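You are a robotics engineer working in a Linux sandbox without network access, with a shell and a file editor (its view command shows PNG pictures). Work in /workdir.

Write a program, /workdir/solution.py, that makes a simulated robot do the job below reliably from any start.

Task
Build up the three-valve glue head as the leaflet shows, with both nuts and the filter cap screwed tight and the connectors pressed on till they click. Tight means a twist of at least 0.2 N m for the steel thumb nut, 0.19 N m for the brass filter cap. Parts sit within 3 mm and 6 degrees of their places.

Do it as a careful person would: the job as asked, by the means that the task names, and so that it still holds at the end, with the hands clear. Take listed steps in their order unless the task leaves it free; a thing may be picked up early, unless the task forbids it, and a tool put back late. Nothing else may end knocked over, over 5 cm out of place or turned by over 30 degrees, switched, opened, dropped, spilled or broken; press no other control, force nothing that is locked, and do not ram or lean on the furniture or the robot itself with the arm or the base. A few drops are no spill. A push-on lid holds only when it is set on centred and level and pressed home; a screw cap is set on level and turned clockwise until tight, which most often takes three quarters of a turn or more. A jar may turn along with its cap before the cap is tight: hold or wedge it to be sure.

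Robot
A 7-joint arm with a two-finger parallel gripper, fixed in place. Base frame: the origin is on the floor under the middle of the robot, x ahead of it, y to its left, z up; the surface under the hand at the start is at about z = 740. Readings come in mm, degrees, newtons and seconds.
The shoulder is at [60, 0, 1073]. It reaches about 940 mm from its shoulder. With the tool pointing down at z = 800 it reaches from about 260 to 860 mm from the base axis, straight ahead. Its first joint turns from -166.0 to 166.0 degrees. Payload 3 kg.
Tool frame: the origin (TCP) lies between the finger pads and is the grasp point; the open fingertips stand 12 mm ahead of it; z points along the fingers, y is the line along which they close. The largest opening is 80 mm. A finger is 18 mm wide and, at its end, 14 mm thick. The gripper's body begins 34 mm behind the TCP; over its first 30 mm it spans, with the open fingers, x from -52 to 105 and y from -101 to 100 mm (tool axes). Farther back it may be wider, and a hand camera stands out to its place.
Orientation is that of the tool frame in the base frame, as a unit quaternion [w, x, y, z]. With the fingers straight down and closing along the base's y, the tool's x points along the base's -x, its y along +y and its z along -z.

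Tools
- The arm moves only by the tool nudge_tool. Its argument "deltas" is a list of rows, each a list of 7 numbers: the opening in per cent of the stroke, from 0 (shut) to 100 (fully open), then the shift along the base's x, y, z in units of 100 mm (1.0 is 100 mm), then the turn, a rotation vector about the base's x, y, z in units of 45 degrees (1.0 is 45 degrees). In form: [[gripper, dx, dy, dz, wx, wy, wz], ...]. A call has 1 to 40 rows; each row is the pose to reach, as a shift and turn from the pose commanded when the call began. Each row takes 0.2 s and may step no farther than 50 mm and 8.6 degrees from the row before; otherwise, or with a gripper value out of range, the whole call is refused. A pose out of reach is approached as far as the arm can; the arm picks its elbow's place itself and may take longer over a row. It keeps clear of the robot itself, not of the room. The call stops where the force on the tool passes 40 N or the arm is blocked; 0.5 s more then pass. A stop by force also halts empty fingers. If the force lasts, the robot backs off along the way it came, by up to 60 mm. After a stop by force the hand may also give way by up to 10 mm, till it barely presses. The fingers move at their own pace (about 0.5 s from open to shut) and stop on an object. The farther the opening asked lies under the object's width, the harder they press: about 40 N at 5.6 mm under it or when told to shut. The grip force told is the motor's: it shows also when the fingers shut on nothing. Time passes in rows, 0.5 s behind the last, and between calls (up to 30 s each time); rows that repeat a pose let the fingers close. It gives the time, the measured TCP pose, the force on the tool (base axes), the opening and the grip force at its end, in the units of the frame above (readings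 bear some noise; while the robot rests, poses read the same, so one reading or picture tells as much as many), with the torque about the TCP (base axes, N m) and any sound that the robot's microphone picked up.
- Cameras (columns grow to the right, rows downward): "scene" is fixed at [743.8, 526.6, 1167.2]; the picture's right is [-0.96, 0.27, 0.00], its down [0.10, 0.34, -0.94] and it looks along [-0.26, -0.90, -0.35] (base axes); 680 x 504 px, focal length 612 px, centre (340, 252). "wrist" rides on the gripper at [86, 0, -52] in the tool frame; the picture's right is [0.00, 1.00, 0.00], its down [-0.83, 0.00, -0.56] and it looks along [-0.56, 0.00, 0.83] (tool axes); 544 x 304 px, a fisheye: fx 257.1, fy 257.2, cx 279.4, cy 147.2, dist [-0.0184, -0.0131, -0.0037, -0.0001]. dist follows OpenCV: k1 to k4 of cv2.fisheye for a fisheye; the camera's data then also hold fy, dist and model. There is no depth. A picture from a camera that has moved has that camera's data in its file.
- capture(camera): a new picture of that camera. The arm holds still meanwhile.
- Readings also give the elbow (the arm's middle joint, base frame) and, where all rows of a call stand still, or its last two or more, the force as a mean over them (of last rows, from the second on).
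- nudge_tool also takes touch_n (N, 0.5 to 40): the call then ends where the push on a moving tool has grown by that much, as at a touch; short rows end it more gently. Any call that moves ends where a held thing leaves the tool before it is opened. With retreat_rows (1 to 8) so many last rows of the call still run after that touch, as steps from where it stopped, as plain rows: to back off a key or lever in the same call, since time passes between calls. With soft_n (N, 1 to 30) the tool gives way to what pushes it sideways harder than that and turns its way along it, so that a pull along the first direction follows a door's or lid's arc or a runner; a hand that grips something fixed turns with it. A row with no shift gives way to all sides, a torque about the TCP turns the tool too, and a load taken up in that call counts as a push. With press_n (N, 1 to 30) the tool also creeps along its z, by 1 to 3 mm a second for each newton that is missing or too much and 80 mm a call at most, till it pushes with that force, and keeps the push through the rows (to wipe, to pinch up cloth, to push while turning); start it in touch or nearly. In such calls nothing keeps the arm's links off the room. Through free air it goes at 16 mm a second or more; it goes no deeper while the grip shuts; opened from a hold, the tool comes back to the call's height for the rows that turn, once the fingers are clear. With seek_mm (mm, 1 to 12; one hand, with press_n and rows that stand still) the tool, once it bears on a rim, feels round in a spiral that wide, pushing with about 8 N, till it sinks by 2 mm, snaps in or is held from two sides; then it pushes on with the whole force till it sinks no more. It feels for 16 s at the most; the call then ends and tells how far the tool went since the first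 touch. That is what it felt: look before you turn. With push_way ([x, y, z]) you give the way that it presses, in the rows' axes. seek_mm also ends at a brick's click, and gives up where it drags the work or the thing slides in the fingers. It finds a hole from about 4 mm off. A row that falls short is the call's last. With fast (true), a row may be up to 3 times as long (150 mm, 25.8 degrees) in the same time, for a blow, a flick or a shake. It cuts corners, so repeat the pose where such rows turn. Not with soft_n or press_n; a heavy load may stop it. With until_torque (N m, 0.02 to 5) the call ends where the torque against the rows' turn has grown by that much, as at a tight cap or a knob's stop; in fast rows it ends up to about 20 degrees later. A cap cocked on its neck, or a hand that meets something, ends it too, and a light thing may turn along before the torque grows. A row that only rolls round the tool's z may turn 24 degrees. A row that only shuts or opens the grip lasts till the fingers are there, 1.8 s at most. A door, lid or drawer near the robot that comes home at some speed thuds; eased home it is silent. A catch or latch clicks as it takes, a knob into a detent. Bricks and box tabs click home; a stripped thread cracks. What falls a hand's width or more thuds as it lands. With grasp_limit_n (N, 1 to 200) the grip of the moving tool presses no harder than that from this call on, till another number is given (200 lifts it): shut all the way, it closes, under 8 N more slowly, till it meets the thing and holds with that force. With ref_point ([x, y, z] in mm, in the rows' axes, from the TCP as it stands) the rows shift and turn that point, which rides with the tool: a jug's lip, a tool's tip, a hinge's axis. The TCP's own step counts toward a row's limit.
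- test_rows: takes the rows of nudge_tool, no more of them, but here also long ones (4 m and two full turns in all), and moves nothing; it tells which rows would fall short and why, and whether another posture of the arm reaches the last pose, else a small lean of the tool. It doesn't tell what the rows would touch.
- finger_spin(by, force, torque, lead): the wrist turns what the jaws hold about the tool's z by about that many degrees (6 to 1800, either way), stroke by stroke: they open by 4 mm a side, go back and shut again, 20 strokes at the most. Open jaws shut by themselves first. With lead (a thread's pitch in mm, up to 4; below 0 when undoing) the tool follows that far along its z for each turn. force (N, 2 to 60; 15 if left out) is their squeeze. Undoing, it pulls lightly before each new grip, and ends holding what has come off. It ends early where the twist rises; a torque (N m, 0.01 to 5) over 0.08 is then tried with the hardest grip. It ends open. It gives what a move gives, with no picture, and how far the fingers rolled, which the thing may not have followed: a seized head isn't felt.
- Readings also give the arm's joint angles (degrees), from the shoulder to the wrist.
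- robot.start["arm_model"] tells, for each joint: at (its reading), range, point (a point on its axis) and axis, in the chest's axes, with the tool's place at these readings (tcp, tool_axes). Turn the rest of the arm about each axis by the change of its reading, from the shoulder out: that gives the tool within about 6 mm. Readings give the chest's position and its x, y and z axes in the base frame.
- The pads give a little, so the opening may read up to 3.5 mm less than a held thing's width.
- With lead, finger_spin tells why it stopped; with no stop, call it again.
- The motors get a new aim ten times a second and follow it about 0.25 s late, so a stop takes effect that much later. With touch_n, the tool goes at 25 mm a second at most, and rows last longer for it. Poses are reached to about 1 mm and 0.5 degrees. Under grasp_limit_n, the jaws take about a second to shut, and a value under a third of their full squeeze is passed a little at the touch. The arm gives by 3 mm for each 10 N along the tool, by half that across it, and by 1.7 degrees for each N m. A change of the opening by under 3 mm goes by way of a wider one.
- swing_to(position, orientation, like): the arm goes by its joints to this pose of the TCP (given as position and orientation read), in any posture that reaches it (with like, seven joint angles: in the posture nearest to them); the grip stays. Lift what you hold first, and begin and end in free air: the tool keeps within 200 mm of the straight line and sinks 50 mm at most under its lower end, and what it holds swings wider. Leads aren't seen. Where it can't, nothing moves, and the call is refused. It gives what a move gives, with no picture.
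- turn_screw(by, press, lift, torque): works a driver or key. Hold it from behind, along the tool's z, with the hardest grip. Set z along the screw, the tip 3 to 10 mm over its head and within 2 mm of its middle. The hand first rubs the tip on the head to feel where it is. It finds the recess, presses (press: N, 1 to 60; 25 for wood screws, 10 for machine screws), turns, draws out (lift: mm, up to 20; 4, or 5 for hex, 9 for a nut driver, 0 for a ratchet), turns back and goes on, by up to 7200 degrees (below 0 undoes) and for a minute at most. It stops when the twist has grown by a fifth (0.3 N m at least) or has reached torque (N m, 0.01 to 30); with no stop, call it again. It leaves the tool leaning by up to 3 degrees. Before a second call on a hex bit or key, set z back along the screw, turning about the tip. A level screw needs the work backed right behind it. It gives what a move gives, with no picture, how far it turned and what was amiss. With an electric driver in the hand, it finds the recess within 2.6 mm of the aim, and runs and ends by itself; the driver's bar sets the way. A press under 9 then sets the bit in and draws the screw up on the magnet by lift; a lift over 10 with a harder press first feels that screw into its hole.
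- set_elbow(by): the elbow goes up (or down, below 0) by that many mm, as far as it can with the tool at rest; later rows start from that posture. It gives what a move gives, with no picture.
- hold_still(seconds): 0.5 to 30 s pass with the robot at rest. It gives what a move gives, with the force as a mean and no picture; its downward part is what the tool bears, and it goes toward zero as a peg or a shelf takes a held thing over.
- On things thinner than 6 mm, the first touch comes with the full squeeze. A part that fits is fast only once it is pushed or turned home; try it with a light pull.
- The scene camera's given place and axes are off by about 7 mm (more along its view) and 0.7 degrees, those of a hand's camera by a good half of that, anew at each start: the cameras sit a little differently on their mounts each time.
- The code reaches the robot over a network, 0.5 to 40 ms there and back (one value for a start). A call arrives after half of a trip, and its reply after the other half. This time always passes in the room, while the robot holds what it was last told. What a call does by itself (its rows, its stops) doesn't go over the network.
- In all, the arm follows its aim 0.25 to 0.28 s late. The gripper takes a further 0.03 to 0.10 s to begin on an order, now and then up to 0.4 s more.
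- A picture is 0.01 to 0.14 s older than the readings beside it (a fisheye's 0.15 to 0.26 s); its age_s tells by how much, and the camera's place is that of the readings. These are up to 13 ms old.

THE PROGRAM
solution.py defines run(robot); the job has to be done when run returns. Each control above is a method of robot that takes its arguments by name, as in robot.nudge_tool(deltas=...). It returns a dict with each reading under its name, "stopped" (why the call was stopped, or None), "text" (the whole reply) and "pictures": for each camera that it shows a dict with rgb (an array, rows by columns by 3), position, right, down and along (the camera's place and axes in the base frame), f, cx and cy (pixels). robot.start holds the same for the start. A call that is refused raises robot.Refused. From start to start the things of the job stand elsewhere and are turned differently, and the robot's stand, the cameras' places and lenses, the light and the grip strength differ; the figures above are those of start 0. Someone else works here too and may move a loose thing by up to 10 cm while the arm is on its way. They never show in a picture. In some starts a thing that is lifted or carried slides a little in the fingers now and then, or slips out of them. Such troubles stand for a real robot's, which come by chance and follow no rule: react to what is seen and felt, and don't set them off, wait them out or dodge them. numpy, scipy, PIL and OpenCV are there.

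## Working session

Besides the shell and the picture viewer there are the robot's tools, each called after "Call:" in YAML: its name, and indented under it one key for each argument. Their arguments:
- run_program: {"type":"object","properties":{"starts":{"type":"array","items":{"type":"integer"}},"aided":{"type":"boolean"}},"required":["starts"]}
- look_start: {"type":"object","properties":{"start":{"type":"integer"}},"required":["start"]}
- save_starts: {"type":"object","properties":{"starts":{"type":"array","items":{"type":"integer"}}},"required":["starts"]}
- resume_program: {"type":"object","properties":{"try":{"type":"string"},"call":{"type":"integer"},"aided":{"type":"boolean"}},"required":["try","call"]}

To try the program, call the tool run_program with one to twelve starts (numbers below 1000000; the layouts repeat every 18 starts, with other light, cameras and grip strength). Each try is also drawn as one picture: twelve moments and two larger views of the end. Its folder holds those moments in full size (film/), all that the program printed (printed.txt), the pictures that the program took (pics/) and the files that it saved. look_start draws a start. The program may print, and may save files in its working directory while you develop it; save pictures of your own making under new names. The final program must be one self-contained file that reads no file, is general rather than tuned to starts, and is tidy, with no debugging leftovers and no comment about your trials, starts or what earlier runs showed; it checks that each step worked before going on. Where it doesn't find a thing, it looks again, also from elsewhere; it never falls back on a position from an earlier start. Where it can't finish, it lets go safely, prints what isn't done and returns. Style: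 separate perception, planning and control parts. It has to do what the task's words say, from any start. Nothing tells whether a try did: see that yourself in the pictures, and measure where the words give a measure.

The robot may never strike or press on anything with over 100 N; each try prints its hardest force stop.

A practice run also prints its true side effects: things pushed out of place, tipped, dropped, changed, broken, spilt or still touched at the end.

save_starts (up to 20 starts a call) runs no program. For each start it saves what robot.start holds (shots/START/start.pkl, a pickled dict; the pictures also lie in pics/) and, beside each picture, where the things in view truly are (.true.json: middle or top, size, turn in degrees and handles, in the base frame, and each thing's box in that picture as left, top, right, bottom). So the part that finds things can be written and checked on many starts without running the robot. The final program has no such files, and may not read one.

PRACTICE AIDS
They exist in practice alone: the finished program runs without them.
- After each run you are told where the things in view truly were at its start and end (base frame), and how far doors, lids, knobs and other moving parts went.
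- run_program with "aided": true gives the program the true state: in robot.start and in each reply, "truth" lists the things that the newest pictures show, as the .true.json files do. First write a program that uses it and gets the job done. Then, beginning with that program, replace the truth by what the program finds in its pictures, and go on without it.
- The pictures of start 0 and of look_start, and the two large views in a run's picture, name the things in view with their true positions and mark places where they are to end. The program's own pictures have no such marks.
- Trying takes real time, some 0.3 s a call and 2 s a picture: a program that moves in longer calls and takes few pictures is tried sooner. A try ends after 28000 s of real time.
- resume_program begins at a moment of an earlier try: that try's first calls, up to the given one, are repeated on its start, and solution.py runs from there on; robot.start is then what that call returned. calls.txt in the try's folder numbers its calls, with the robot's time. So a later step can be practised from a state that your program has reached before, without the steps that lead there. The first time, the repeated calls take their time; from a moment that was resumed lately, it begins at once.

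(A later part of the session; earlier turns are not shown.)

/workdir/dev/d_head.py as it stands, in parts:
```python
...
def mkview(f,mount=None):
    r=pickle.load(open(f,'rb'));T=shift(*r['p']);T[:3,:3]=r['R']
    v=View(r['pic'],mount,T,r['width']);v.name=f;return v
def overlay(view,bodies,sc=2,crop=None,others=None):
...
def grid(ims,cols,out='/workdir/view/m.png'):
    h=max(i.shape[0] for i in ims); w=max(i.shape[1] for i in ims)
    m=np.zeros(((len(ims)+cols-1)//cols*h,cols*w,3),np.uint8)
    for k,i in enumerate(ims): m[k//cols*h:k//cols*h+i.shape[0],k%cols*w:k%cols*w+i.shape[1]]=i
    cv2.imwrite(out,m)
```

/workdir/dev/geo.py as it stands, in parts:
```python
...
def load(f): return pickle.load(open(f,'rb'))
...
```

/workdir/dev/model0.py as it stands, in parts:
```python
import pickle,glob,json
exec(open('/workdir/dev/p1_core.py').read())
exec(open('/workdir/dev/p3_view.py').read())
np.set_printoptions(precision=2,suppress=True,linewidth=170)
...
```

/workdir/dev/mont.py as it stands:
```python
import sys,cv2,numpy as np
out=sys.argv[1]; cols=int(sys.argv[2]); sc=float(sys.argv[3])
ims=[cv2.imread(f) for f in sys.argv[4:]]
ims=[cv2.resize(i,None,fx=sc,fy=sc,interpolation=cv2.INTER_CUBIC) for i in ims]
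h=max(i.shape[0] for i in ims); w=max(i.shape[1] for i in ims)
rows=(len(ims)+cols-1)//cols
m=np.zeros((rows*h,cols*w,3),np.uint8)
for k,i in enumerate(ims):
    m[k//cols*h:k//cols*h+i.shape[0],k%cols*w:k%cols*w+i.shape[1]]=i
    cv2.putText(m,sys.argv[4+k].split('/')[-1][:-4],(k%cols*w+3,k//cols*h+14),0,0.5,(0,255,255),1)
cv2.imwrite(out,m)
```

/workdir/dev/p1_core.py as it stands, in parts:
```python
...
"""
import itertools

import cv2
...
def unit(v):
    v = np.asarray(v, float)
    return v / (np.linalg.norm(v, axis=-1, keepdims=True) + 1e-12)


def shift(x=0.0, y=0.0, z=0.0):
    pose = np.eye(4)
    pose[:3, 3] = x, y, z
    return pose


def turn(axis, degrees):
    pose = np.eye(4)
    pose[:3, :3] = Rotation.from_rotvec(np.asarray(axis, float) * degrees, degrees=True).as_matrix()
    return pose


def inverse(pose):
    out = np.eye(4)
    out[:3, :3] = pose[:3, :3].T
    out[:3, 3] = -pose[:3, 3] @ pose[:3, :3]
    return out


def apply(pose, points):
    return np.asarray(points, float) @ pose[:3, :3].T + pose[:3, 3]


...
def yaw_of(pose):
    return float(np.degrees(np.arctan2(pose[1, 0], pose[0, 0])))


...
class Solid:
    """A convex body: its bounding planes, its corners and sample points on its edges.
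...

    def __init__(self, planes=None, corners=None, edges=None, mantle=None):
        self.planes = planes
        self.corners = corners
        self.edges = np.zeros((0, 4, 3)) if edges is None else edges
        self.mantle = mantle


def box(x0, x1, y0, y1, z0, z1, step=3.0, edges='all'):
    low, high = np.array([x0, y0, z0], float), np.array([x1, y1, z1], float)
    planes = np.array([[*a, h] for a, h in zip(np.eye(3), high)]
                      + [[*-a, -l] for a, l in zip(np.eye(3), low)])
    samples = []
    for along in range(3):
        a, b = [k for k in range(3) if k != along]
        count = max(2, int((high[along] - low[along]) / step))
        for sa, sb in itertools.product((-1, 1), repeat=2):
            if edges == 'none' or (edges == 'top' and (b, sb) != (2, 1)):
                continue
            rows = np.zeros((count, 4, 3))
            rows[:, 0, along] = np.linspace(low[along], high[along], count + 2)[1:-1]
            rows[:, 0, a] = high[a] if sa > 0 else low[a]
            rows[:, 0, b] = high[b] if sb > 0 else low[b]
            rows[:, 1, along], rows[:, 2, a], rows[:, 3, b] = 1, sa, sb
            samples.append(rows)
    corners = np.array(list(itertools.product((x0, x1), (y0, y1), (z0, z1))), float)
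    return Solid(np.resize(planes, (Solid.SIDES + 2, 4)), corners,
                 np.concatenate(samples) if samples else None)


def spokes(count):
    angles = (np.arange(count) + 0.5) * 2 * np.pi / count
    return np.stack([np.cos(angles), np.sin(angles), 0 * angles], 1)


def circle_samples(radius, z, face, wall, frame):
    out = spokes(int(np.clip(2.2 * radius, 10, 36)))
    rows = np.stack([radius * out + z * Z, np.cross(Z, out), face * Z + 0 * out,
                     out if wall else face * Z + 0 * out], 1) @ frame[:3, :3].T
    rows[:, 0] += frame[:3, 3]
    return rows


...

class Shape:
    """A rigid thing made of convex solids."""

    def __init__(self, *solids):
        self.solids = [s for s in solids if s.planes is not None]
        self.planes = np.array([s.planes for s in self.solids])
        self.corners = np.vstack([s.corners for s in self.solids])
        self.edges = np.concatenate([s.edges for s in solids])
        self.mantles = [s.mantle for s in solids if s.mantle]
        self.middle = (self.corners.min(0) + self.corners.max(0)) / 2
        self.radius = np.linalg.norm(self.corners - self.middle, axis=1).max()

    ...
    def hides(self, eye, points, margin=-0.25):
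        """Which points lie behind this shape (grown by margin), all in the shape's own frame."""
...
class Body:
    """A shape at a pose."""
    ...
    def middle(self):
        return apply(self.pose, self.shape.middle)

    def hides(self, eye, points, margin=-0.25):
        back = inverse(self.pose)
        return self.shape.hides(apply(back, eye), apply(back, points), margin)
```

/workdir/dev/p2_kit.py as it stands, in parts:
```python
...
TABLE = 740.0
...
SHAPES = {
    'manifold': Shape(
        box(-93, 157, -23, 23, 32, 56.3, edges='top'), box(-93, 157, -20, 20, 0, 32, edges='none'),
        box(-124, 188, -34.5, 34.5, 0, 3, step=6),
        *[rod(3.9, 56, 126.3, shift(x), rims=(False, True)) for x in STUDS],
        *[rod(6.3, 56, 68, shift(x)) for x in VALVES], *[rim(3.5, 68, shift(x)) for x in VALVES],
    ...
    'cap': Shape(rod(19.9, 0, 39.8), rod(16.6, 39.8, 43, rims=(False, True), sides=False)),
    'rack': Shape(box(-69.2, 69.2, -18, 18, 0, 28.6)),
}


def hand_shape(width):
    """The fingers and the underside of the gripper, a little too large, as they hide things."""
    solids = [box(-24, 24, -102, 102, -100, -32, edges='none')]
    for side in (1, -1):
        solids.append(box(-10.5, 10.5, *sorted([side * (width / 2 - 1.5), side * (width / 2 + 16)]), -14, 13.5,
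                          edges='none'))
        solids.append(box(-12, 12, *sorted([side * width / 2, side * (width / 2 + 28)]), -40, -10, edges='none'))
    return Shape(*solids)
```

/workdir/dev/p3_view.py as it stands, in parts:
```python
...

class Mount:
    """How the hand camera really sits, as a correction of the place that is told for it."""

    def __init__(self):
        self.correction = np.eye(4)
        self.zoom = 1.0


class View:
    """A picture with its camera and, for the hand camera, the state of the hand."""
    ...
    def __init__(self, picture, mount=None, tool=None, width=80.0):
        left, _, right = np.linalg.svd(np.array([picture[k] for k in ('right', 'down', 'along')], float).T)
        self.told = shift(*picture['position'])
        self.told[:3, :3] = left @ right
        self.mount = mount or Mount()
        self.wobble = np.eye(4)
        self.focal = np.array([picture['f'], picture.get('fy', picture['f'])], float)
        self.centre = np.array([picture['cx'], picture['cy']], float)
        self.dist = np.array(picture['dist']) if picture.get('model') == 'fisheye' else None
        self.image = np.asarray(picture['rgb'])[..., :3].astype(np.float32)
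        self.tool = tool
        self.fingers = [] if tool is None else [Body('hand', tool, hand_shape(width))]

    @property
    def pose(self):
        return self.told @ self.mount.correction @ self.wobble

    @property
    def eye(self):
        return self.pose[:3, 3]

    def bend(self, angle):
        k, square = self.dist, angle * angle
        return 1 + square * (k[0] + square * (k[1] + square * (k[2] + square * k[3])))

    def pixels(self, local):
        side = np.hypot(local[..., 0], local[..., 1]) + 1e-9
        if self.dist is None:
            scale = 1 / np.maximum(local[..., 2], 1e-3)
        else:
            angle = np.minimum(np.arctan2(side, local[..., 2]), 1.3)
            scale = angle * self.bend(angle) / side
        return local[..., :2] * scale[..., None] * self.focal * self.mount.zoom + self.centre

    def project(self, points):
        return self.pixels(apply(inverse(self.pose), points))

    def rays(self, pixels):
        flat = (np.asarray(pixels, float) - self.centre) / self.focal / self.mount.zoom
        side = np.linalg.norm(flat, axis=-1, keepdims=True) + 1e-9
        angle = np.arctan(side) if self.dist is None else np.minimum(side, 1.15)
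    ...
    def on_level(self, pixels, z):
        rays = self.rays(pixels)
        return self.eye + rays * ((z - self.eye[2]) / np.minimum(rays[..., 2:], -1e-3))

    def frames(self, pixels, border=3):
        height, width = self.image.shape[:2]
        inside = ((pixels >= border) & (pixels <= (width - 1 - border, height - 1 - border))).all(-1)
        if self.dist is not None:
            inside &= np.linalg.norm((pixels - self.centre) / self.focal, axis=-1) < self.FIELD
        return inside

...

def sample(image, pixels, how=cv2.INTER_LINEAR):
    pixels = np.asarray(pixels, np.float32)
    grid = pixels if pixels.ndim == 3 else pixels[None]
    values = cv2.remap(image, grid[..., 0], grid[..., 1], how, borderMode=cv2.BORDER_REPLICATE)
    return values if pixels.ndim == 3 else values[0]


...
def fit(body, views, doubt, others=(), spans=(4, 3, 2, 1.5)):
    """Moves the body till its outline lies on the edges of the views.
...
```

```bash
cd /workdir; python dev/mont.py view/m.png 3 1 runs/017_start1[89]/over*.png runs/017_start2[01]/over*.png; cat shots/0/pics/*scene*.true.json | head -c 2500; ls shots/0 shots/0/pics start0/pics
```

```text
{"time_s": 0.0, "things": [{"name": "small blue seal", "centre": [692.0, -70.0, 744.0], "size": [26.0, 26.0, 8.0], "yaw": 132.0, "tilt": 0, "foot_top_z": [740.0, 748.0], "box": [221, 407, 245, 426]}, {"name": "plunger needle", "centre": [780.0, -203.0, 769.0], "size": [12.0, 12.0, 50.0], "yaw": -127.0, "tilt": 0, "foot_top_z": [744.0, 794.0], "box": [143, 332, 155, 354]}, {"name": "core tube", "centre": [529.0, -101.0, 766.0], "size": [28.0, 28.0, 51.0], "yaw": 118.0, "tilt": 0, "foot_top_z": [740.0, 791.0], "box": [350, 346, 373, 389]}, {"name": "black valve coil", "centre": [258.0, -564.0, 757.0], "size": [34.0, 60.0, 34.0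], "yaw": 138.0, "tilt": 0, "foot_top_z": [740.0, 774.0], "box": [407, 222, 430, 248]}, {"name": "small blue seal", "centre": [612.0, -310.0, 744.0], "size": [26.0, 26.0, 8.0], "yaw": -180.0, "tilt": 0, "foot_top_z": [740.0, 748.0], "box": [258, 310, 276, 322]}, {"name": "plunger needle", "centre": [752.0, -239.0, 769.0], "size": [12.0, 12.0, 50.0], "yaw": -127.0, "tilt": 0, "foot_top_z": [744.0, 794.0], "box": [165, 317, 176, 338]}, {"name": "core tube", "centre": [684.0, -208.0, 766.0], "size": [28.0, 28.0, 51.0], "yaw": 31.0, "tilt": 0, "foot_top_z": [740.0, 791.0], "box": [216, 323, 237, 363]}, {"name": "black valve coil", "centre": [283.0, -696.0, 757.0], "size": [34.0, 60.0, 34.0], "yaw": 52.0, "tilt": 0, "foot_top_z": [740.0, 774.0], "box": [369, 208, 399, 228]}, {"name": "small blue seal", "centre": [742.0, -37.0, 744.0], "size": [26.0, 26.0, 8.0], "yaw": 156.0, "tilt": 0, "foot_top_z": [740.0, 748.0], "box": [177, 431, 203, 453]}, {"name": "plunger needle", "centre": [725.0, -274.0, 769.0], "size": [12.0, 12.0, 50.0], "yaw": -127.0, "tilt": 0, "foot_top_z": [744.0, 794.0], "box": [185, 303, 195, 323]}, {"name": "core tube", "centre": [422.0, -202.0, 766.0], "size": [28.0, 28.0, 51.0], "yaw": -174.0, "tilt": 0, "foot_top_z": [740.0, 791.0], "box": [401, 302, 420, 339]}, {"name": "black valve coil", "centre": [100.0, -513.0, 757.0], "size": [34.0, 60.0, 34.0], "yaw": 112.0, "tilt": 0, "foot_top_z": [740.0, 774.0], "box": [485, 223, 516, 248]}, {"name": "red clamp bar", "centre": [615.0, -411.0, 745.0], "size": [158.0, 24.0, 10.0], "yaw": -141.0, "tilt": 0, "foot_top_z": [740.0, 750.0], "box": [215, 271, 291, 311]}, {"name": "short filter screen", "centre": [409.0, -290.0, 763.0], "size": [22.0, 22.0, 46.0], "yaw": -26.0, "tilt": 0, "foot_top_z": [740.0, 786.0], "box":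 [389, 278, 404, 311]}, {"name": "grey connector", "centre": [4shots/0:
pics
start.pkl

shots/0/pics:
000_scene.json
000_scene.png
000_scene.true.json
000_wrist.json
000_wrist.png
000_wrist.true.json

start0/pics:
000_scene.json
000_scene.png
000_wrist.json
000_wrist.png
```

View /workdir/view/m.png

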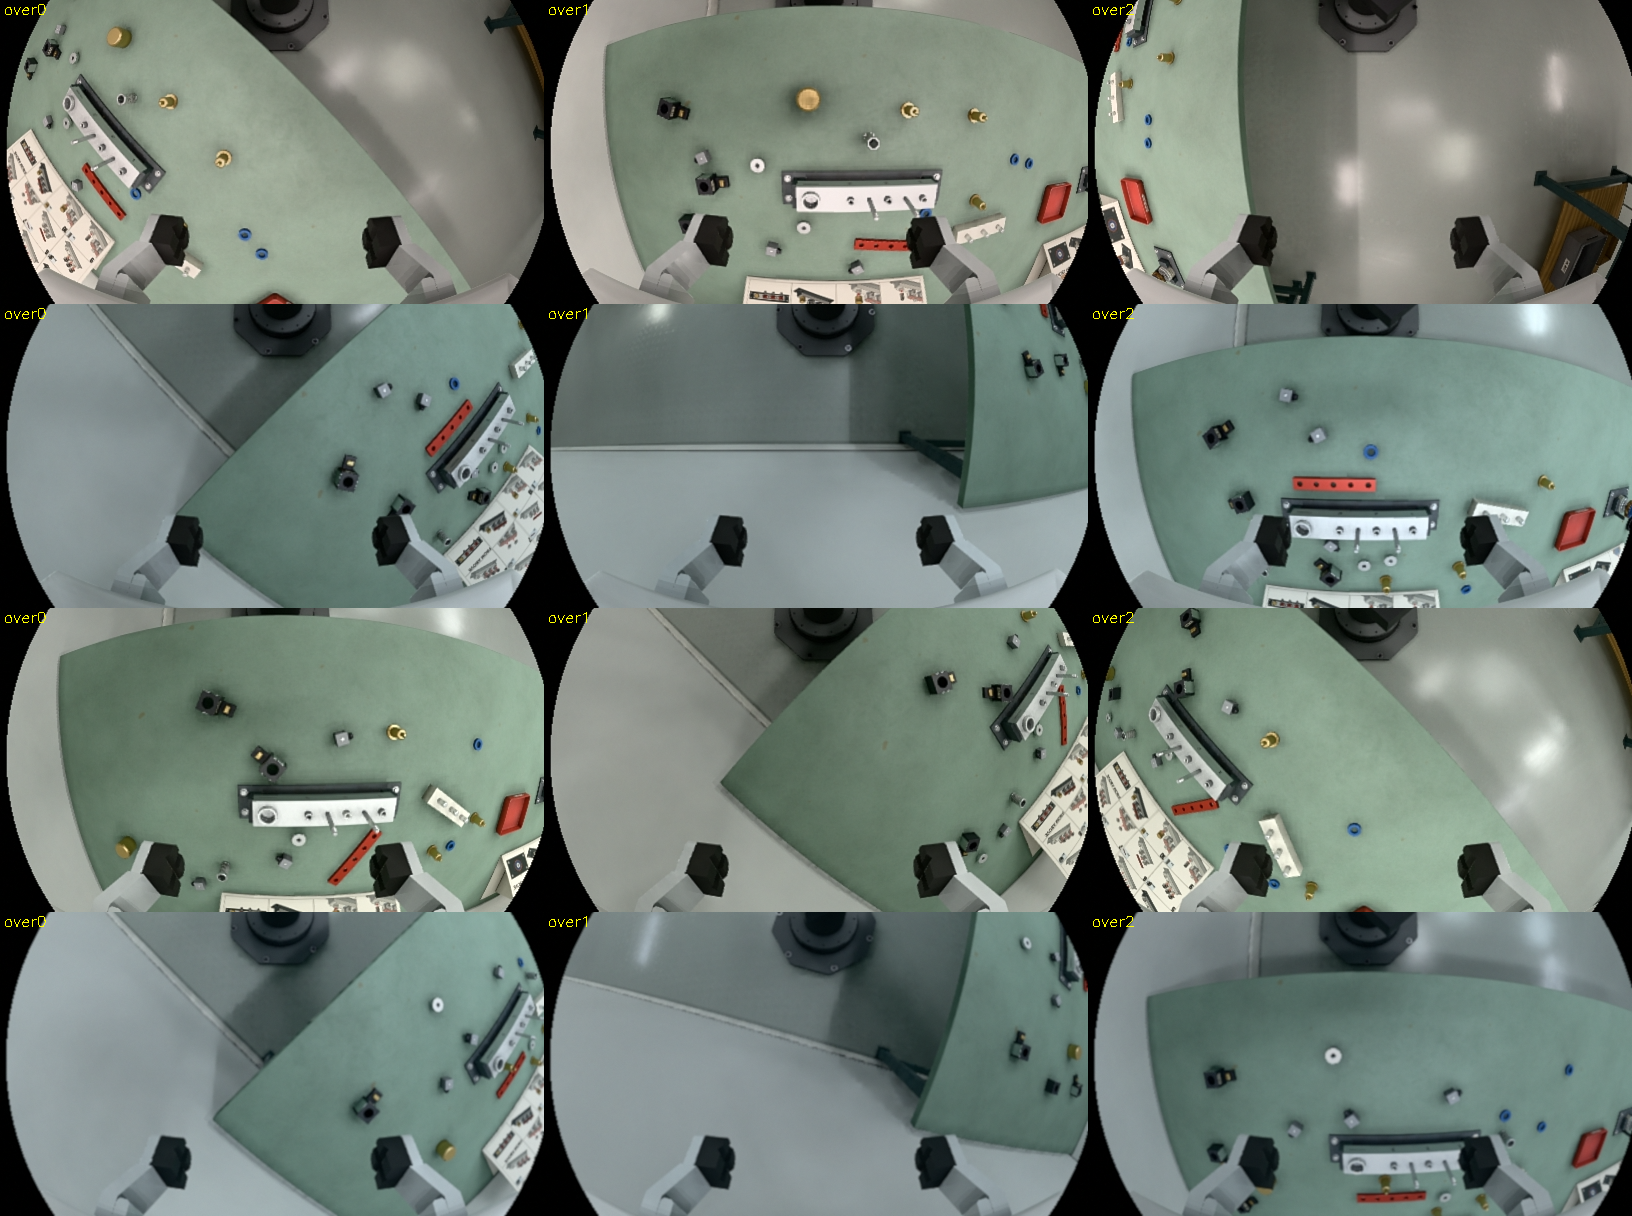

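View /workdir/start0/pics/000_scene.png

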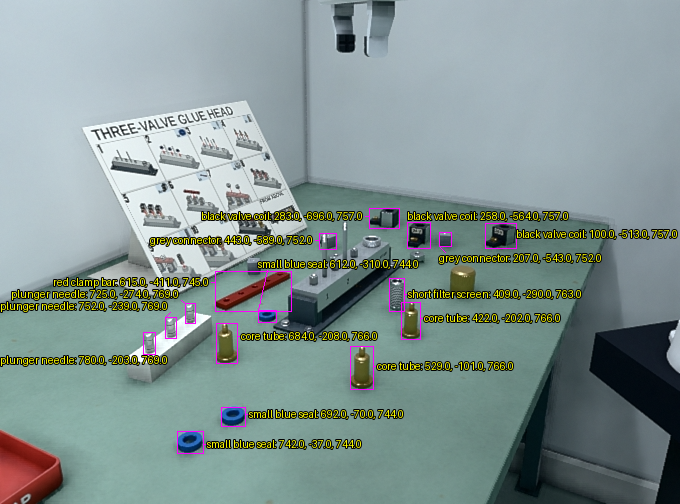

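```bash
cd /workdir/dev; cat > t2.py <<'E'
exec(open('d_head.py').read())
ims=[]
for s in range(18):
    st=pickle.load(open(f'../shots/{s}/start.pkl','rb'))
    v=View(st['pictures']['scene'])
    c=v.on_level(np.array([[340,252.],[340,330]]),740)
    tr=json.load(open(f'../shots/{s}/pics/000_scene.true.json'))['things']
    P=np.array([t['centre'] for t in tr])
    print(s,v.eye.round(),c[0].round(),np.degrees(np.arctan2(c[0,1],c[0,0])).round(),'parts',P.mean(0).round(),np.degrees(np.arctan2(P[:,1].mean(),P[:,0].mean())).round(),'start',st['position'])
    ims.append(cv2.resize(v.image[:,:,::-1].astype(np.uint8),None,fx=.45,fy=.45,interpolation=cv2.INTER_AREA))
grid(ims,6)
E
python t2.py; cat ../runs/017_start18/printed.txt | head -40 | cut -c1-300; ls ../runs/017_start18
```

```text
0 [ 744.  527. 1167.] [ 431. -572.  740.] -53.0 parts [ 516. -328.  758.] -32.0 start [548.9, -66.8, 1145.2]
1 [-432.  818. 1185.] [776. 333. 740.] 23.0 parts [429. 513. 758.] 50.0 start [439.6, 204.8, 1050.1]
2 [  80. 1230. 1331.] [ 738. -181.  740.] -14.0 parts [626. 178. 758.] 16.0 start [398.3, -83.9, 1141.9]
3 [-512.  836. 1100.] [789. 357. 740.] 24.0 parts [415. 603. 758.] 56.0 start [314.2, 463.2, 1079.8]
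4 [ 265.  904. 1313.] [535. -54. 740.] -6.0 parts [610.  96. 758.] 9.0 start [509.4, 139.3, 1134.7]
5 [  62.  724. 1320.] [714. -53. 740.] -4.0 parts [592. 113. 758.] 11.0 start [410.7, -273.7, 1093.9]
6 [  57.  714. 1330.] [ 707. -125.  740.] -10.0 parts [605. 110. 758.] 10.0 start [389.2, 212.1, 1065.1]
7 [  86.  864. 1303.] [ 677. -135.  740.] -11.0 parts [590. 113. 758.] 11.0 start [506.6, -53.7, 1060.6]
8 [ 281.  817. 1150.] [ 697. -473.  740.] -34.0 parts [625. -47. 758.] -4.0 start [370.5, 313.0, 1094.4]
9 [ -51.  737. 1231.] [ 820. -229.  740.] -16.0 parts [562.  75. 758.] 8.0 start [442.2, -25.3, 1104.3]
10 [  58. 1093. 1375.] [ 649. -108.  740.] -9.0 parts [654.  30. 758.] 3.0 start [458.4, 290.5, 1057.8]
11 [ -45.  960. 1314.] [ 833. -439.  740.] -28.0 parts [620. -27. 758.] -2.0 start [488.6, -156.1, 1125.1]
12 [ 797.  499. 1263.] [ 434. -571.  740.] -53.0 parts [ 557. -338.  758.] -31.0 start [408.1, -103.7, 1059.0]
13 [ 291.  910. 1235.] [ 621. -122.  740.] -11.0 parts [621.  95. 758.] 9.0 start [320.1, 459.5, 1109.2]
14 [-220.  930. 1471.] [ 785. -245.  740.] -17.0 parts [595.  14. 758.] 1.0 start [391.0, -69.5, 1135.3]
15 [ 282.  765. 1263.] [ 712. -222.  740.] -17.0 parts [615.  53. 758.] 5.0 start [455.3, -222.8, 1156.7]
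16 [-339.  571. 1299.] [718. 392. 740.] 29.0 parts [484. 495. 758.] 46.0 start [177.2, 336.0, 1103.2]
17 [-452.  418. 1136.] [1286.  468.  740.] 20.0 parts [462. 450. 758.] 44.0 start [170.3, 421.0, 1153.2]
[16.5, -9.3, 31.3, 119.2, 5.6, 91.1, 0.6]
calls.txt
film
film.png
over0.pkl
over0.png
over1.pkl
over1.png
over2.pkl
over2.png
pics
printed.txt
solution.py
```

View /workdir/view/m.png

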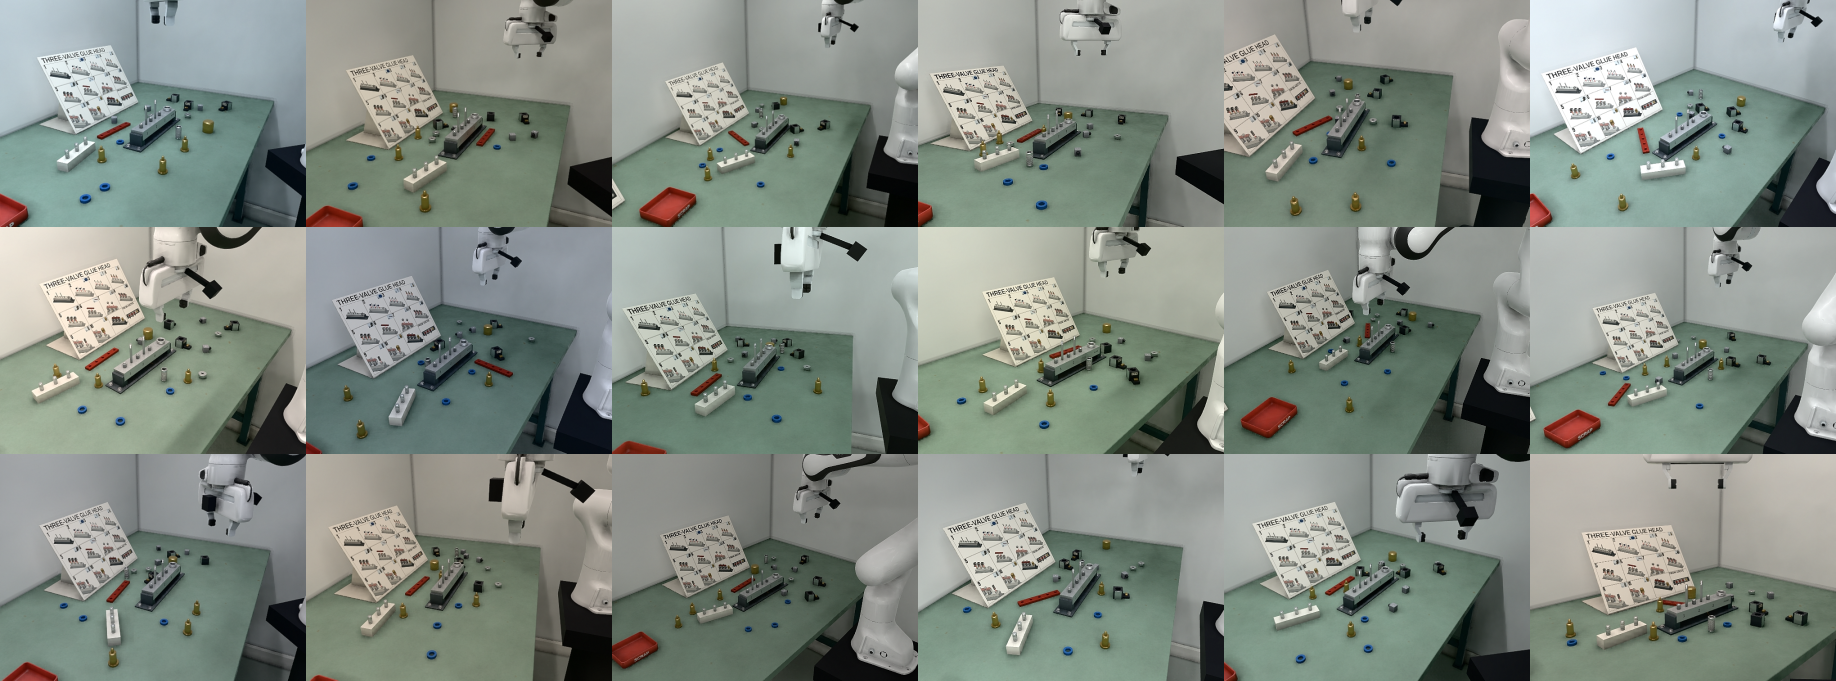

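```bash
cd /workdir/dev; python - <<'E'
import re
s=open('p2_kit.py').read()
s=s.replace("""    'rack': Shape(box(-69.2, 69.2, -18, 18, 0, 28.6)),
""","""    'rack': Shape(box(-69.2, 69.2, -18, 18, 0, 28.6)),
    'leaflet': Shape(box(-210, 210, 0, 2, 0, 320, step=10, frame=turn(X, -35))),
""")
open('p2_kit.py','w').write(s)
s=open('p1_core.py').read()
s=s.replace("def box(x0, x1, y0, y1, z0, z1, step=3.0, edges='all'):","def box(x0, x1, y0, y1, z0, z1, step=3.0, edges='all', frame=np.eye(4)):")
s=s.replace("""            samples.append(rows)
    corners = np.array(list(itertools.product((x0, x1), (y0, y1), (z0, z1))), float)
    return Solid(np.resize(planes, (Solid.SIDES + 2, 4)), corners,
                 np.concatenate(samples) if samples else None)
""","""            samples.append(rows)
    corners = np.array(list(itertools.product((x0, x1), (y0, y1), (z0, z1))), float)
    return Solid(frame, np.resize(planes, (Solid.SIDES + 2, 4)), corners, samples)
""")
s=s.replace("""    def __init__(self, planes=None, corners=None, edges=None, mantle=None):
        self.planes = planes
        self.corners = corners
        self.edges = np.zeros((0, 4, 3)) if edges is None else edges
        self.mantle = mantle
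""","""    def __init__(self, frame, planes=(), corners=(), edges=(), mantle=None):
        self.planes = np.reshape(planes, (-1, 4)) @ (inverse(frame) * np.outer((1, 1, 1, -1), (1, 1, 1, -1)))
        self.corners = apply(frame, np.reshape(corners, (-1, 3)))
        self.edges = np.concatenate([np.zeros((0, 4, 3)), *edges]) @ frame[:3, :3].T
        self.edges[:, 0] += frame[:3, 3]
        self.mantle = mantle and (frame, *mantle)
""")
a=s.index("def circle_samples"); b=s.index("class Shape:")
s=s[:a]+'''def circle_samples(radius, z, face, wall):
    out = spokes(int(np.clip(2.2 * radius, 10, 36)))
    flat = face * Z + 0 * out
    return np.stack([radius * out + z * Z, np.cross(Z, out), flat, out if wall else flat], 1)


def rod(radius, z0, z1, frame=np.eye(4), rims=(True, True), sides=True):
    """A cylinder along the z of its frame; rims and sides tell which outlines show in pictures."""
    offsets = np.r_[np.full(Solid.SIDES, radius * np.cos(np.pi / Solid.SIDES)), z1, -z0]
    planes = np.c_[np.vstack([spokes(Solid.SIDES), Z, -Z]), offsets]
    corners = np.vstack([radius * spokes(16) + z * Z for z in (z0, z1)])
    samples = [circle_samples(radius, z, face, True) for z, face, shown in zip((z0, z1), (-1, 1), rims) if shown]
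    return Solid(frame, planes, corners, samples, (radius, z0, z1) if sides else None)


def rim(radius, z, frame=np.eye(4), face=1):
    """The edge of a hole or a spot on a flat face."""
    return Solid(frame, edges=[circle_samples(radius, z, face, False)])


'''+s[b:]
s=s.replace("[s for s in solids if s.planes is not None]","[s for s in solids if len(s.planes)]")
open('p1_core.py','w').write(s)
E
cat > p3b_find.py <<'E'

# ----------------------------------------------------------------------------------------------
# Perception: silhouettes and the search for things
# ----------------------------------------------------------------------------------------------


class Window:
    """A small, straight picture cut out of a view, centred on a point and scaled in mm at that point."""

    def __init__(self, view, centre, half, pitch):
        self.eye, self.pitch = view.eye, pitch
        self.range = np.linalg.norm(centre - self.eye)
        along = (centre - self.eye) / self.range
        right = unit(np.cross(along, view.pose[:3, 1]))
        self.axes = np.array([right, np.cross(along, right), along])
        steps = np.arange(-half, half + 1) * pitch
        self.pixels = view.project(centre + np.dstack(np.meshgrid(steps, steps)) @ self.axes[:2])

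    def place(self, points):
        """Where points show, in pixels from the window's middle."""
        local = (points - self.eye) @ self.axes.T
        return local[..., :2] * (self.range / self.pitch / np.maximum(local[..., 2:], 0.2 * self.range))

    def stencil(self, body, half):
        """Weights for the body's silhouette and for a narrow band round it, as two layers that each sum to 1."""
        mask = np.zeros((2 * half + 1, 2 * half + 1), np.uint8)
        spots = ((self.place(apply(body.pose, body.shape.corners)) + half) * 16).astype(np.int32)
        for part in body.shape.spans:
            cv2.fillConvexPoly(mask, cv2.convexHull(spots[part]), 1, cv2.LINE_4, 4)
        band = cv2.dilate(mask, BAND) - mask
        return cv2.merge([layer * np.float32(1 / max(1, cv2.countNonZero(layer))) for layer in (mask, band)])


BAND = cv2.getStructuringElement(cv2.MORPH_ELLIPSE, (7, 7))


class Evidence:
    """What some views show of one kind of thing, leaving out what the bodies already known explain."""

    def __init__(self, kind, views, known):
        self.kind, self.shape, self.views = kind, SHAPES[kind], views
        self.pitch = float(np.clip(self.shape.radius / 18, 1, 8))
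        self.layers = []
        inner, outer = COLOURS[kind]
        for view in views:
            free = view.free(known)
            self.layers.append(cv2.merge([(view.maps[inner] - 0.5) * free, (0.5 - view.maps[outer]) * free, free]))

    def scores(self, centre, turns, offsets):
        """How well the silhouettes match (1 at best), for each turn and each offset of the middle from centre."""
        half = int(1.15 * self.shape.radius / self.pitch) + 4
        spare = int(1.3 * np.linalg.norm(offsets, axis=-1).max() / self.pitch) + 1
        bodies = [Body(self.kind, shift(*centre) @ t @ shift(*-self.shape.middle)) for t in turns]
        total, weight = np.zeros((len(turns), *offsets.shape[:2])), np.zeros(offsets.shape[:2])
        cuts = []
        for view, layers in zip(self.views, self.layers):
            if view.frames(view.project(centre), -0.5 * self.shape.radius * view.scale(centre)):
                window = Window(view, centre, half + spare, self.pitch)
                cuts.append((window, sample(layers, window.pixels, border=cv2.BORDER_CONSTANT)))
        coloured = [np.count_nonzero(cut[..., 0] > 0.1) * self.pitch ** 2 for _, cut in cuts]
        if max(coloured, default=0) < 0.15 * self.shape.area:
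            return total
        for window, cut in cuts:
            spots = window.place(centre + offsets) + spare
            votes, free = np.ascontiguousarray(cut[..., :2]), np.ascontiguousarray(cut[..., 2])
            stencils = [window.stencil(body, half) for body in bodies]
            for k, stencil in enumerate(stencils):
                total[k] += sample(cv2.matchTemplate(votes, stencil, cv2.TM_CCORR), spots) / window.range
            usual = np.mean(stencils, 0).mean(2)
            weight += sample(cv2.matchTemplate(free, usual, cv2.TM_CCORR), spots) / window.range
        return total / (weight + 0.25 / min(window.range for window, _ in cuts))

    def likeness(self, body):
        spin = body.pose.copy()
        spin[:3, 3] = 0
        return float(self.scores(body.middle, [spin], np.zeros((1, 1, 3)))[0, 0, 0])

    def peaks(self, spots, reach, rests, level=TABLE, least=0.25):
        """Bodies resting on the level, each within reach of a spot, whose silhouettes match; best first."""
        steps = np.linspace(-reach, reach, 2 * int(reach / self.pitch) + 1)
        offsets = np.dstack([*np.meshgrid(steps, steps), np.zeros((len(steps), len(steps)))])
        found = []
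        for spot, rest in itertools.product(spots, rests):
            turns = [turn(Z, yaw) @ rest.turn for yaw in rest.yaws]
            centre = np.array([spot[0], spot[1], level + rest.height])
            scores = self.scores(centre, turns, offsets)
            best = scores.max(0)
            for i, j in np.argwhere((best >= ndimage.maximum_filter(best, 11)) & (best > least)):
                pose = shift(*centre + offsets[i, j]) @ turns[scores[:, i, j].argmax()] @ shift(*-self.shape.middle)
                found.append((best[i, j], Body(self.kind, pose), rest))
        return sorted(found, key=lambda entry: -entry[0])
E
python - <<'E'
s=open('/workdir/dev/p3_view.py').read()
s=s.replace('''class Mount:''','''def ramp(values, zero, one):
    return np.clip((values - zero) / (one - zero), 0, 1)


def colour_maps(image, valid):
    """For each material, how much each pixel looks like it (0 to 1), judged against the green table top."""
    logs = np.log(cv2.GaussianBlur(image, (0, 0), 0.6) + 12)
    tones = np.dstack([logs[..., 0] - logs[..., 1], logs[..., 2] - logs[..., 1], logs[..., 1]])
    lit = tones[valid & (image[..., 1] > 45)]
    counts, reds, blues = np.histogram2d(lit[:, 0], lit[:, 1], 70, [(-0.6, 0.1), (-0.5, 0.2)])
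    greenish = np.add.outer(reds[1:], blues[1:]) < -0.16
    peak = np.unravel_index(np.argmax(ndimage.gaussian_filter(counts * greenish, 1.5)), counts.shape)
    ground = np.array([reds[peak[0]] + 0.005, blues[peak[1]] + 0.005])
    plain = (valid & (np.abs(tones[..., :2] - ground).max(2) < 0.05)).astype(np.float32)
    usual = np.r_[ground, np.median(tones[plain > 0, 2]) if plain.any() else 4.8]

    def spread(values):
        return cv2.resize(cv2.GaussianBlur(values[::4, ::4], (0, 0), 5), image.shape[1::-1])

    local = (spread(tones * plain[..., None]) + 0.02 * usual) / (spread(plain)[..., None] + 0.02)
    red, blue, light = np.moveaxis((tones - local).astype(np.float32), 2, 0)
    maps = {'red': ramp(red, 0.45, 0.7) * ramp(red + blue, 0.3, 0.55),
            'blue': ramp(blue - red, 0.2, 0.45) * ramp(blue, 0.12, 0.3) * ramp(light + blue, -1.2, -0.9)}
    maps['brass'] = ramp(red - blue, 0.15, 0.35) * ramp(light + red, -1.2, -0.8) * (1 - maps['red'])
    pale = np.maximum(ramp(red + blue, 0.04, 0.16), ramp(np.abs(light + 0.1), 0.45, 0.8))
    maps['grey'] = pale * (1 - np.max(list(maps.values()), 0))
    maps['thing'] = np.max(list(maps.values()), 0)
    maps['white'] = maps['thing'] * ramp(light, -0.1, 0.15)
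    maps['table'] = (1 - maps['thing']) * ramp(red + blue, 0.1, 0.05)
    return maps


class Mount:''')
s=s.replace('''hand_shape(width))]

''','''hand_shape(width))]
        self.covers = {}

    @functools.cached_property
    def grid(self):
        height, width = self.image.shape[:2]
        return np.dstack(np.meshgrid(np.arange(width), np.arange(height)))

    @functools.cached_property
    def maps(self):
        return colour_maps(self.image, self.free(()) > 0)

    def free(self, bodies):
        """1 where the picture shows neither the hand nor any of the bodies, else 0."""
        coarse = self.grid[::2, ::2]
        covered, far = ~self.frames(coarse, 0), None
        for body in (*self.fingers, *bodies):
            key = body.kind, body.pose.tobytes()
            if key not in self.covers:
                far = self.eye + 3000 * self.rays(coarse).reshape(-1, 3) if far is None else far
                self.covers[key] = body.hides(self.eye, far, 1.5).reshape(covered.shape)
            covered = covered | self.covers[key]
        return cv2.resize(np.float32(~covered), self.image.shape[1::-1], interpolation=cv2.INTER_NEAREST)

    def scale(self, point):
        """Pixels to a mm at the point."""
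        return self.focal[0] / np.linalg.norm(point - self.eye)

''')
s=s.replace("def sample(image, pixels, how=cv2.INTER_LINEAR):","def sample(image, pixels, how=cv2.INTER_LINEAR, border=cv2.BORDER_REPLICATE):").replace("borderMode=cv2.BORDER_REPLICATE)","borderMode=border)")
s=s.replace("< self.FIELD\n","< self.FIELD - border / self.focal[0]\n")
open('/workdir/dev/p3_view.py','w').write(s)
s=open('/workdir/dev/p1_core.py').read()
s=s.replace("import itertools\n","import functools\nimport itertools\n")
s=s.replace("""        self.middle = (self.corners.min(0) + self.corners.max(0)) / 2
""","""        ends = np.cumsum([len(s.corners) for s in self.solids])
        self.spans = [slice(a, b) for a, b in zip([0, *ends], ends)]
        self.middle = (self.corners.min(0) + self.corners.max(0)) / 2
        self.sizes = np.sort(np.ptp(self.corners, axis=0))
        self.area = self.sizes[0] * self.sizes[1]
""")
open('/workdir/dev/p1_core.py','w').write(s)
s=open('/workdir/dev/p2_kit.py').read()
s=s.replace('''

def hand_shape''','''
# The colour that fills a thing's silhouette, and the colour that is not to be seen right round it.
COLOURS = {'manifold': ('grey', 'thing'), 'leaflet': ('thing', 'white'), 'rack': ('white', 'white'),
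           'seal': ('blue', 'blue'), 'bar': ('red', 'red'), 'tube': ('brass', 'brass'), 'cap': ('brass', 'brass'),
           'coil': ('thing', 'grey'), 'connector': ('grey', 'grey'), 'nut': ('grey', 'grey'),
           'filter': ('grey', 'grey'), 'plunger': ('grey', 'grey')}


class Rest:
    """A way to lie on a level: the turn from upright, and after how many degrees of yaw it looks the same."""

    def __init__(self, kind, spin=np.eye(4), period=360.0):
        shape = SHAPES[kind]
        self.turn = spin
        self.height = -apply(spin, shape.corners - shape.middle)[:, 2].min()
        step = min(12.0, np.degrees(0.25 * shape.sizes[1] / shape.radius))
        self.yaws = np.linspace(0, period, int(period / step) + 1, endpoint=False)


def hand_shape''')
open('/workdir/dev/p2_kit.py','w').write(s)
E
cat > t3.py <<'E'
exec(open('d_head.py').read())
def tiles(pitch,test):
    g=np.arange(-1000,1001,pitch);P=np.dstack(np.meshgrid(g,g)).reshape(-1,2);return P[test(P)]
ims=[]
for f in ['017_start18/over1','017_start19/over2','017_start20/over0','017_start21/over2','017_start22/over0','017_start23/over0','017_start18/over0','017_start20/over1','017_start21/over1']:
    v=mkview('../runs/'+f+'.pkl');t=time.time()
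    e=Evidence('manifold',[v],[])
    pk=e.peaks(tiles(140,lambda P:(np.hypot(*P.T)>300)&(np.hypot(*P.T)<850)),70,[Rest('manifold')])
    print(f,round(time.time()-t,1))
    res=[]
    for s,b,r in pk[:4]:
        for fl in (0,180):
            c=Body('manifold',b.pose@shift(32)@turn(Z,fl)@shift(-32))
            sh=fit(c,[v],[10,10,0,0,0,5],spans=(8,6,4,3,2,1.5));res.append((sh,c))
            print('   %.2f'%s,b.place.round(),round(yaw_of(b.pose)),'->',c.place.round(1),round(yaw_of(c.pose),1),'%.2f %.2f'%(sh,e.likeness(c)))
    ims.append(overlay(v,[max(res,key=lambda r:r[0])[1]] if res else [],1))
grid(ims,3)
E
python t3.py
```

```text
017_start18/over1 1.7
   0.58 [ 492. -329.  740.] -134 -> [ 492.1 -336.   740. ] -135.3 0.74 0.57
   0.58 [ 492. -329.  740.] -134 -> [ 446.3 -381.4  740. ] 44.8 0.59 0.56
   0.53 [ 483. -347.  740.] -134 -> [ 486.2 -341.5  740. ] -135.1 0.53 0.54
   0.53 [ 483. -347.  740.] -134 -> [ 435.4 -392.   740. ] 44.9 0.43 0.50
   0.48 [ 501. -329.  740.] -134 -> [ 495.7 -332.1  740. ] -135.2 0.56 0.56
   0.48 [ 501. -329.  740.] -134 -> [ 450.5 -376.9  740. ] 44.8 0.51 0.55
   0.48 [-158. -452.  740.] 41 -> [-151.2 -456.7  740. ] 45.4 0.21 0.46
   0.48 [-158. -452.  740.] 41 -> [-106.3 -411.1  740. ] -134.6 0.22 0.47
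017_start19/over2 1.6
   0.51 [221. 167. 740.] 134 -> [217.2 158.3 740. ] 134.5 0.26 0.44
   0.51 [221. 167. 740.] 134 -> [169.8 206.5 740. ] -45.6 0.24 0.44
   0.47 [306.  71. 740.] -41 -> [304.6  72.3 740. ] -45.4 0.17 0.41
   0.47 [306.  71. 740.] -41 -> [349.6  26.7 740. ] 134.5 0.17 0.41
   0.46 [ 816. -102.  740.] -134 -> [ 813.4 -107.7  740. ] -135.0 0.23 0.46
   0.46 [ 816. -102.  740.] -134 -> [ 768.  -152.7  740. ] 44.9 0.23 0.45
   0.46 [886. -58. 740.] -134 -> [861.7 -58.9 740. ] -134.6 0.19 0.42
   0.46 [886. -58. 740.] -134 -> [ 816.8 -104.5  740. ] 45.5 0.19 0.42
017_start20/over0 1.6
   0.55 [209. 484. 740.] -93 -> [212.9 483.6 740. ] -89.4 0.21 0.50
   0.55 [209. 484. 740.] -93 -> [213.6 421.2 740. ] 90.6 0.18 0.52
   0.51 [594.  53. 740.] 93 -> [594.6  48.  740. ] 90.7 0.52 0.53
   0.51 [594.  53. 740.] 93 -> [593.7 113.  740. ] -89.3 0.67 0.53
   0.49 [218. 511. 740.] -93 -> [212.7 505.7 740. ] -89.3 0.21 0.50
   0.49 [218. 511. 740.] -93 -> [213.4 441.8 740. ] 90.7 0.20 0.52
   0.48 [ 218. -384.  740.] 93 -> [ 219.4 -392.4  740. ] 90.5 0.24 0.47
   0.48 [ 218. -384.  740.] 93 -> [ 218.9 -328.4  740. ] -89.5 0.25 0.46
017_start21/over2 1.5
   0.36 [402. 570. 740.] -41 -> [408.4 568.  740. ] -45.2 0.72 0.42
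   0.36 [402. 570. 740.] -41 -> [454.2 521.9 740. ] 134.9 0.63 0.37
   0.35 [492. 491. 740.] 134 -> [489.1 486.7 740. ] 134.8 0.37 0.32
   0.35 [492. 491. 740.] 134 -> [448.4 527.7 740. ] -45.2 0.38 0.27
   0.33 [-193.  622.  740.] -41 -> [-173.5  621.9  740. ] -45.4 0.13 0.31
   0.33 [-193.  622.  740.] -41 -> [-128.6  576.5  740. ] 134.6 0.12 0.30
   0.33 [-173.  613.  740.] 134 -> [-165.   613.3  740. ] 134.5 0.12 0.28
   0.33 [-173.  613.  740.] 134 -> [-209.8  658.8  740. ] -45.5 0.12 0.28
017_start22/over0 1.6
   0.53 [218. 484. 740.] -93 -> [220.7 493.8 740. ] -89.9 0.15 0.48
   0.53 [218. 484. 740.] -93 -> [220.8 429.9 740. ] 90.1 0.14 0.49
   0.51 [594.  53. 740.] 93 -> [589.9  51.5 740. ] 89.9 0.50 0.49
   0.51 [594.  53. 740.] 93 -> [590.1 110.8 740. ] -90.1 0.73 0.50
   0.50 [ 218. -384.  740.] 93 -> [ 221.9 -392.3  740. ] 90.2 0.24 0.46
   0.50 [ 218. -384.  740.] 93 -> [ 221.7 -328.3  740. ] -89.8 0.25 0.45
   0.48 [865.  82. 740.] -93 -> [856.7  83.  740. ] -92.3 0.64 0.51
   0.48 [865.  82. 740.] -93 -> [854.2  19.2 740. ] 87.8 0.64 0.51
017_start23/over0 1.6
   0.54 [585.  44. 740.] 93 -> [585.6  43.5 740. ] 89.8 0.62 0.54
   0.54 [585.  44. 740.] 93 -> [585.9 107.9 740. ] -90.2 0.74 0.54
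   0.48 [ 218. -364.  740.] -93 -> [ 216.5 -348.7  740. ] -90.1 0.22 0.47
   0.48 [ 218. -364.  740.] -93 -> [ 216.4 -412.7  740. ] 89.9 0.22 0.47
   0.48 [585.  82. 740.] -93 -> [585.7  83.7 740. ] -90.2 0.46 0.44
   0.48 [585.  82. 740.] -93 -> [585.5  18.6 740. ] 89.8 0.46 0.45
   0.47 [ 209. -402.  740.] 93 -> [ 216.4 -391.6  740. ] 89.8 0.24 0.48
   0.47 [ 209. -402.  740.] 93 -> [ 216.6 -327.6  740. ] -90.2 0.24 0.47
017_start18/over0 1.7
   0.43 [ 446. -382.  740.] 41 -> [ 447.1 -379.   740. ] 45.0 0.69 0.46
   0.43 [ 446. -382.  740.] 41 -> [ 492.5 -333.6  740. ] -135.0 0.80 0.45
   0.41 [ 455. -374.  740.] 41 -> [ 453.8 -372.2  740. ] 44.9 0.57 0.47
   0.41 [ 455. -374.  740.] 41 -> [ 492.5 -333.6  740. ] -135.0 0.80 0.45
   0.38 [ 475. -347.  740.] -134 -> [ 475.1 -351.   740. ] -135.0 0.45 0.34
   0.38 [ 475. -347.  740.] -134 -> [ 430.7 -395.2  740. ] 44.9 0.47 0.36
   0.35 [ 492. -347.  740.] -134 -> [ 492.5 -333.6  740. ] -135.0 0.80 0.45
   0.35 [ 492. -347.  740.] -134 -> [ 447.1 -379.   740. ] 45.0 0.69 0.46
017_start20/over1 1.6
   0.42 [ 508. -580.  740.] 0 -> [ 511.3 -577.6  740. ] 0.3 0.21 0.40
   0.42 [ 508. -580.  740.] 0 -> [ 575.2 -577.2  740. ] -179.7 0.22 0.41
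   0.41 [594.  44. 740.] 93 -> [594.5  52.4 740. ] 90.3 0.68 0.41
   0.41 [594.  44. 740.] 93 -> [593.9 117.2 740. ] -89.5 0.80 0.45
   0.39 [ 438. -589.  740.] 0 -> [ 420.5 -578.1  740. ] 0.2 0.16 0.36
   0.39 [ 438. -589.  740.] 0 -> [ 484.5 -577.8  740. ] -179.8 0.17 0.36
   0.38 [ 456. -706.  740.] 113 -> [ 461.7 -723.3  740. ] 109.6 0.01 0.30
   0.38 [ 456. -706.  740.] 113 -> [ 410.9 -666.7  740. ] -81.8 0.04 0.21
017_start21/over1 1.8
   0.44 [870.  51. 740.] 51 -> [854.9  43.1 740. ] 45.0 0.20 0.43
   0.44 [870.  51. 740.] 51 -> [900.5  88.6 740. ] -135.0 0.21 0.43
   0.43 [530. 553. 740.] 72 -> [518.9 546.8 740. ] 72.6 0.44 0.26
   0.43 [530. 553. 740.] 72 -> [541.5 606.5 740. ] -108.9 0.47 0.23
   0.38 [848.  29. 740.] 41 -> [842.   30.2 740. ] 44.9 0.21 0.40
   0.38 [848.  29. 740.] 41 -> [887.6  75.6 740. ] -135.1 0.21 0.42
   0.38 [477. 561. 740.] 103 -> [482.  564.5 740. ] 104.6 0.57 0.00
   0.38 [477. 561. 740.] 103 -> [465.5 626.2 740. ] -75.2 0.56 0.00
```

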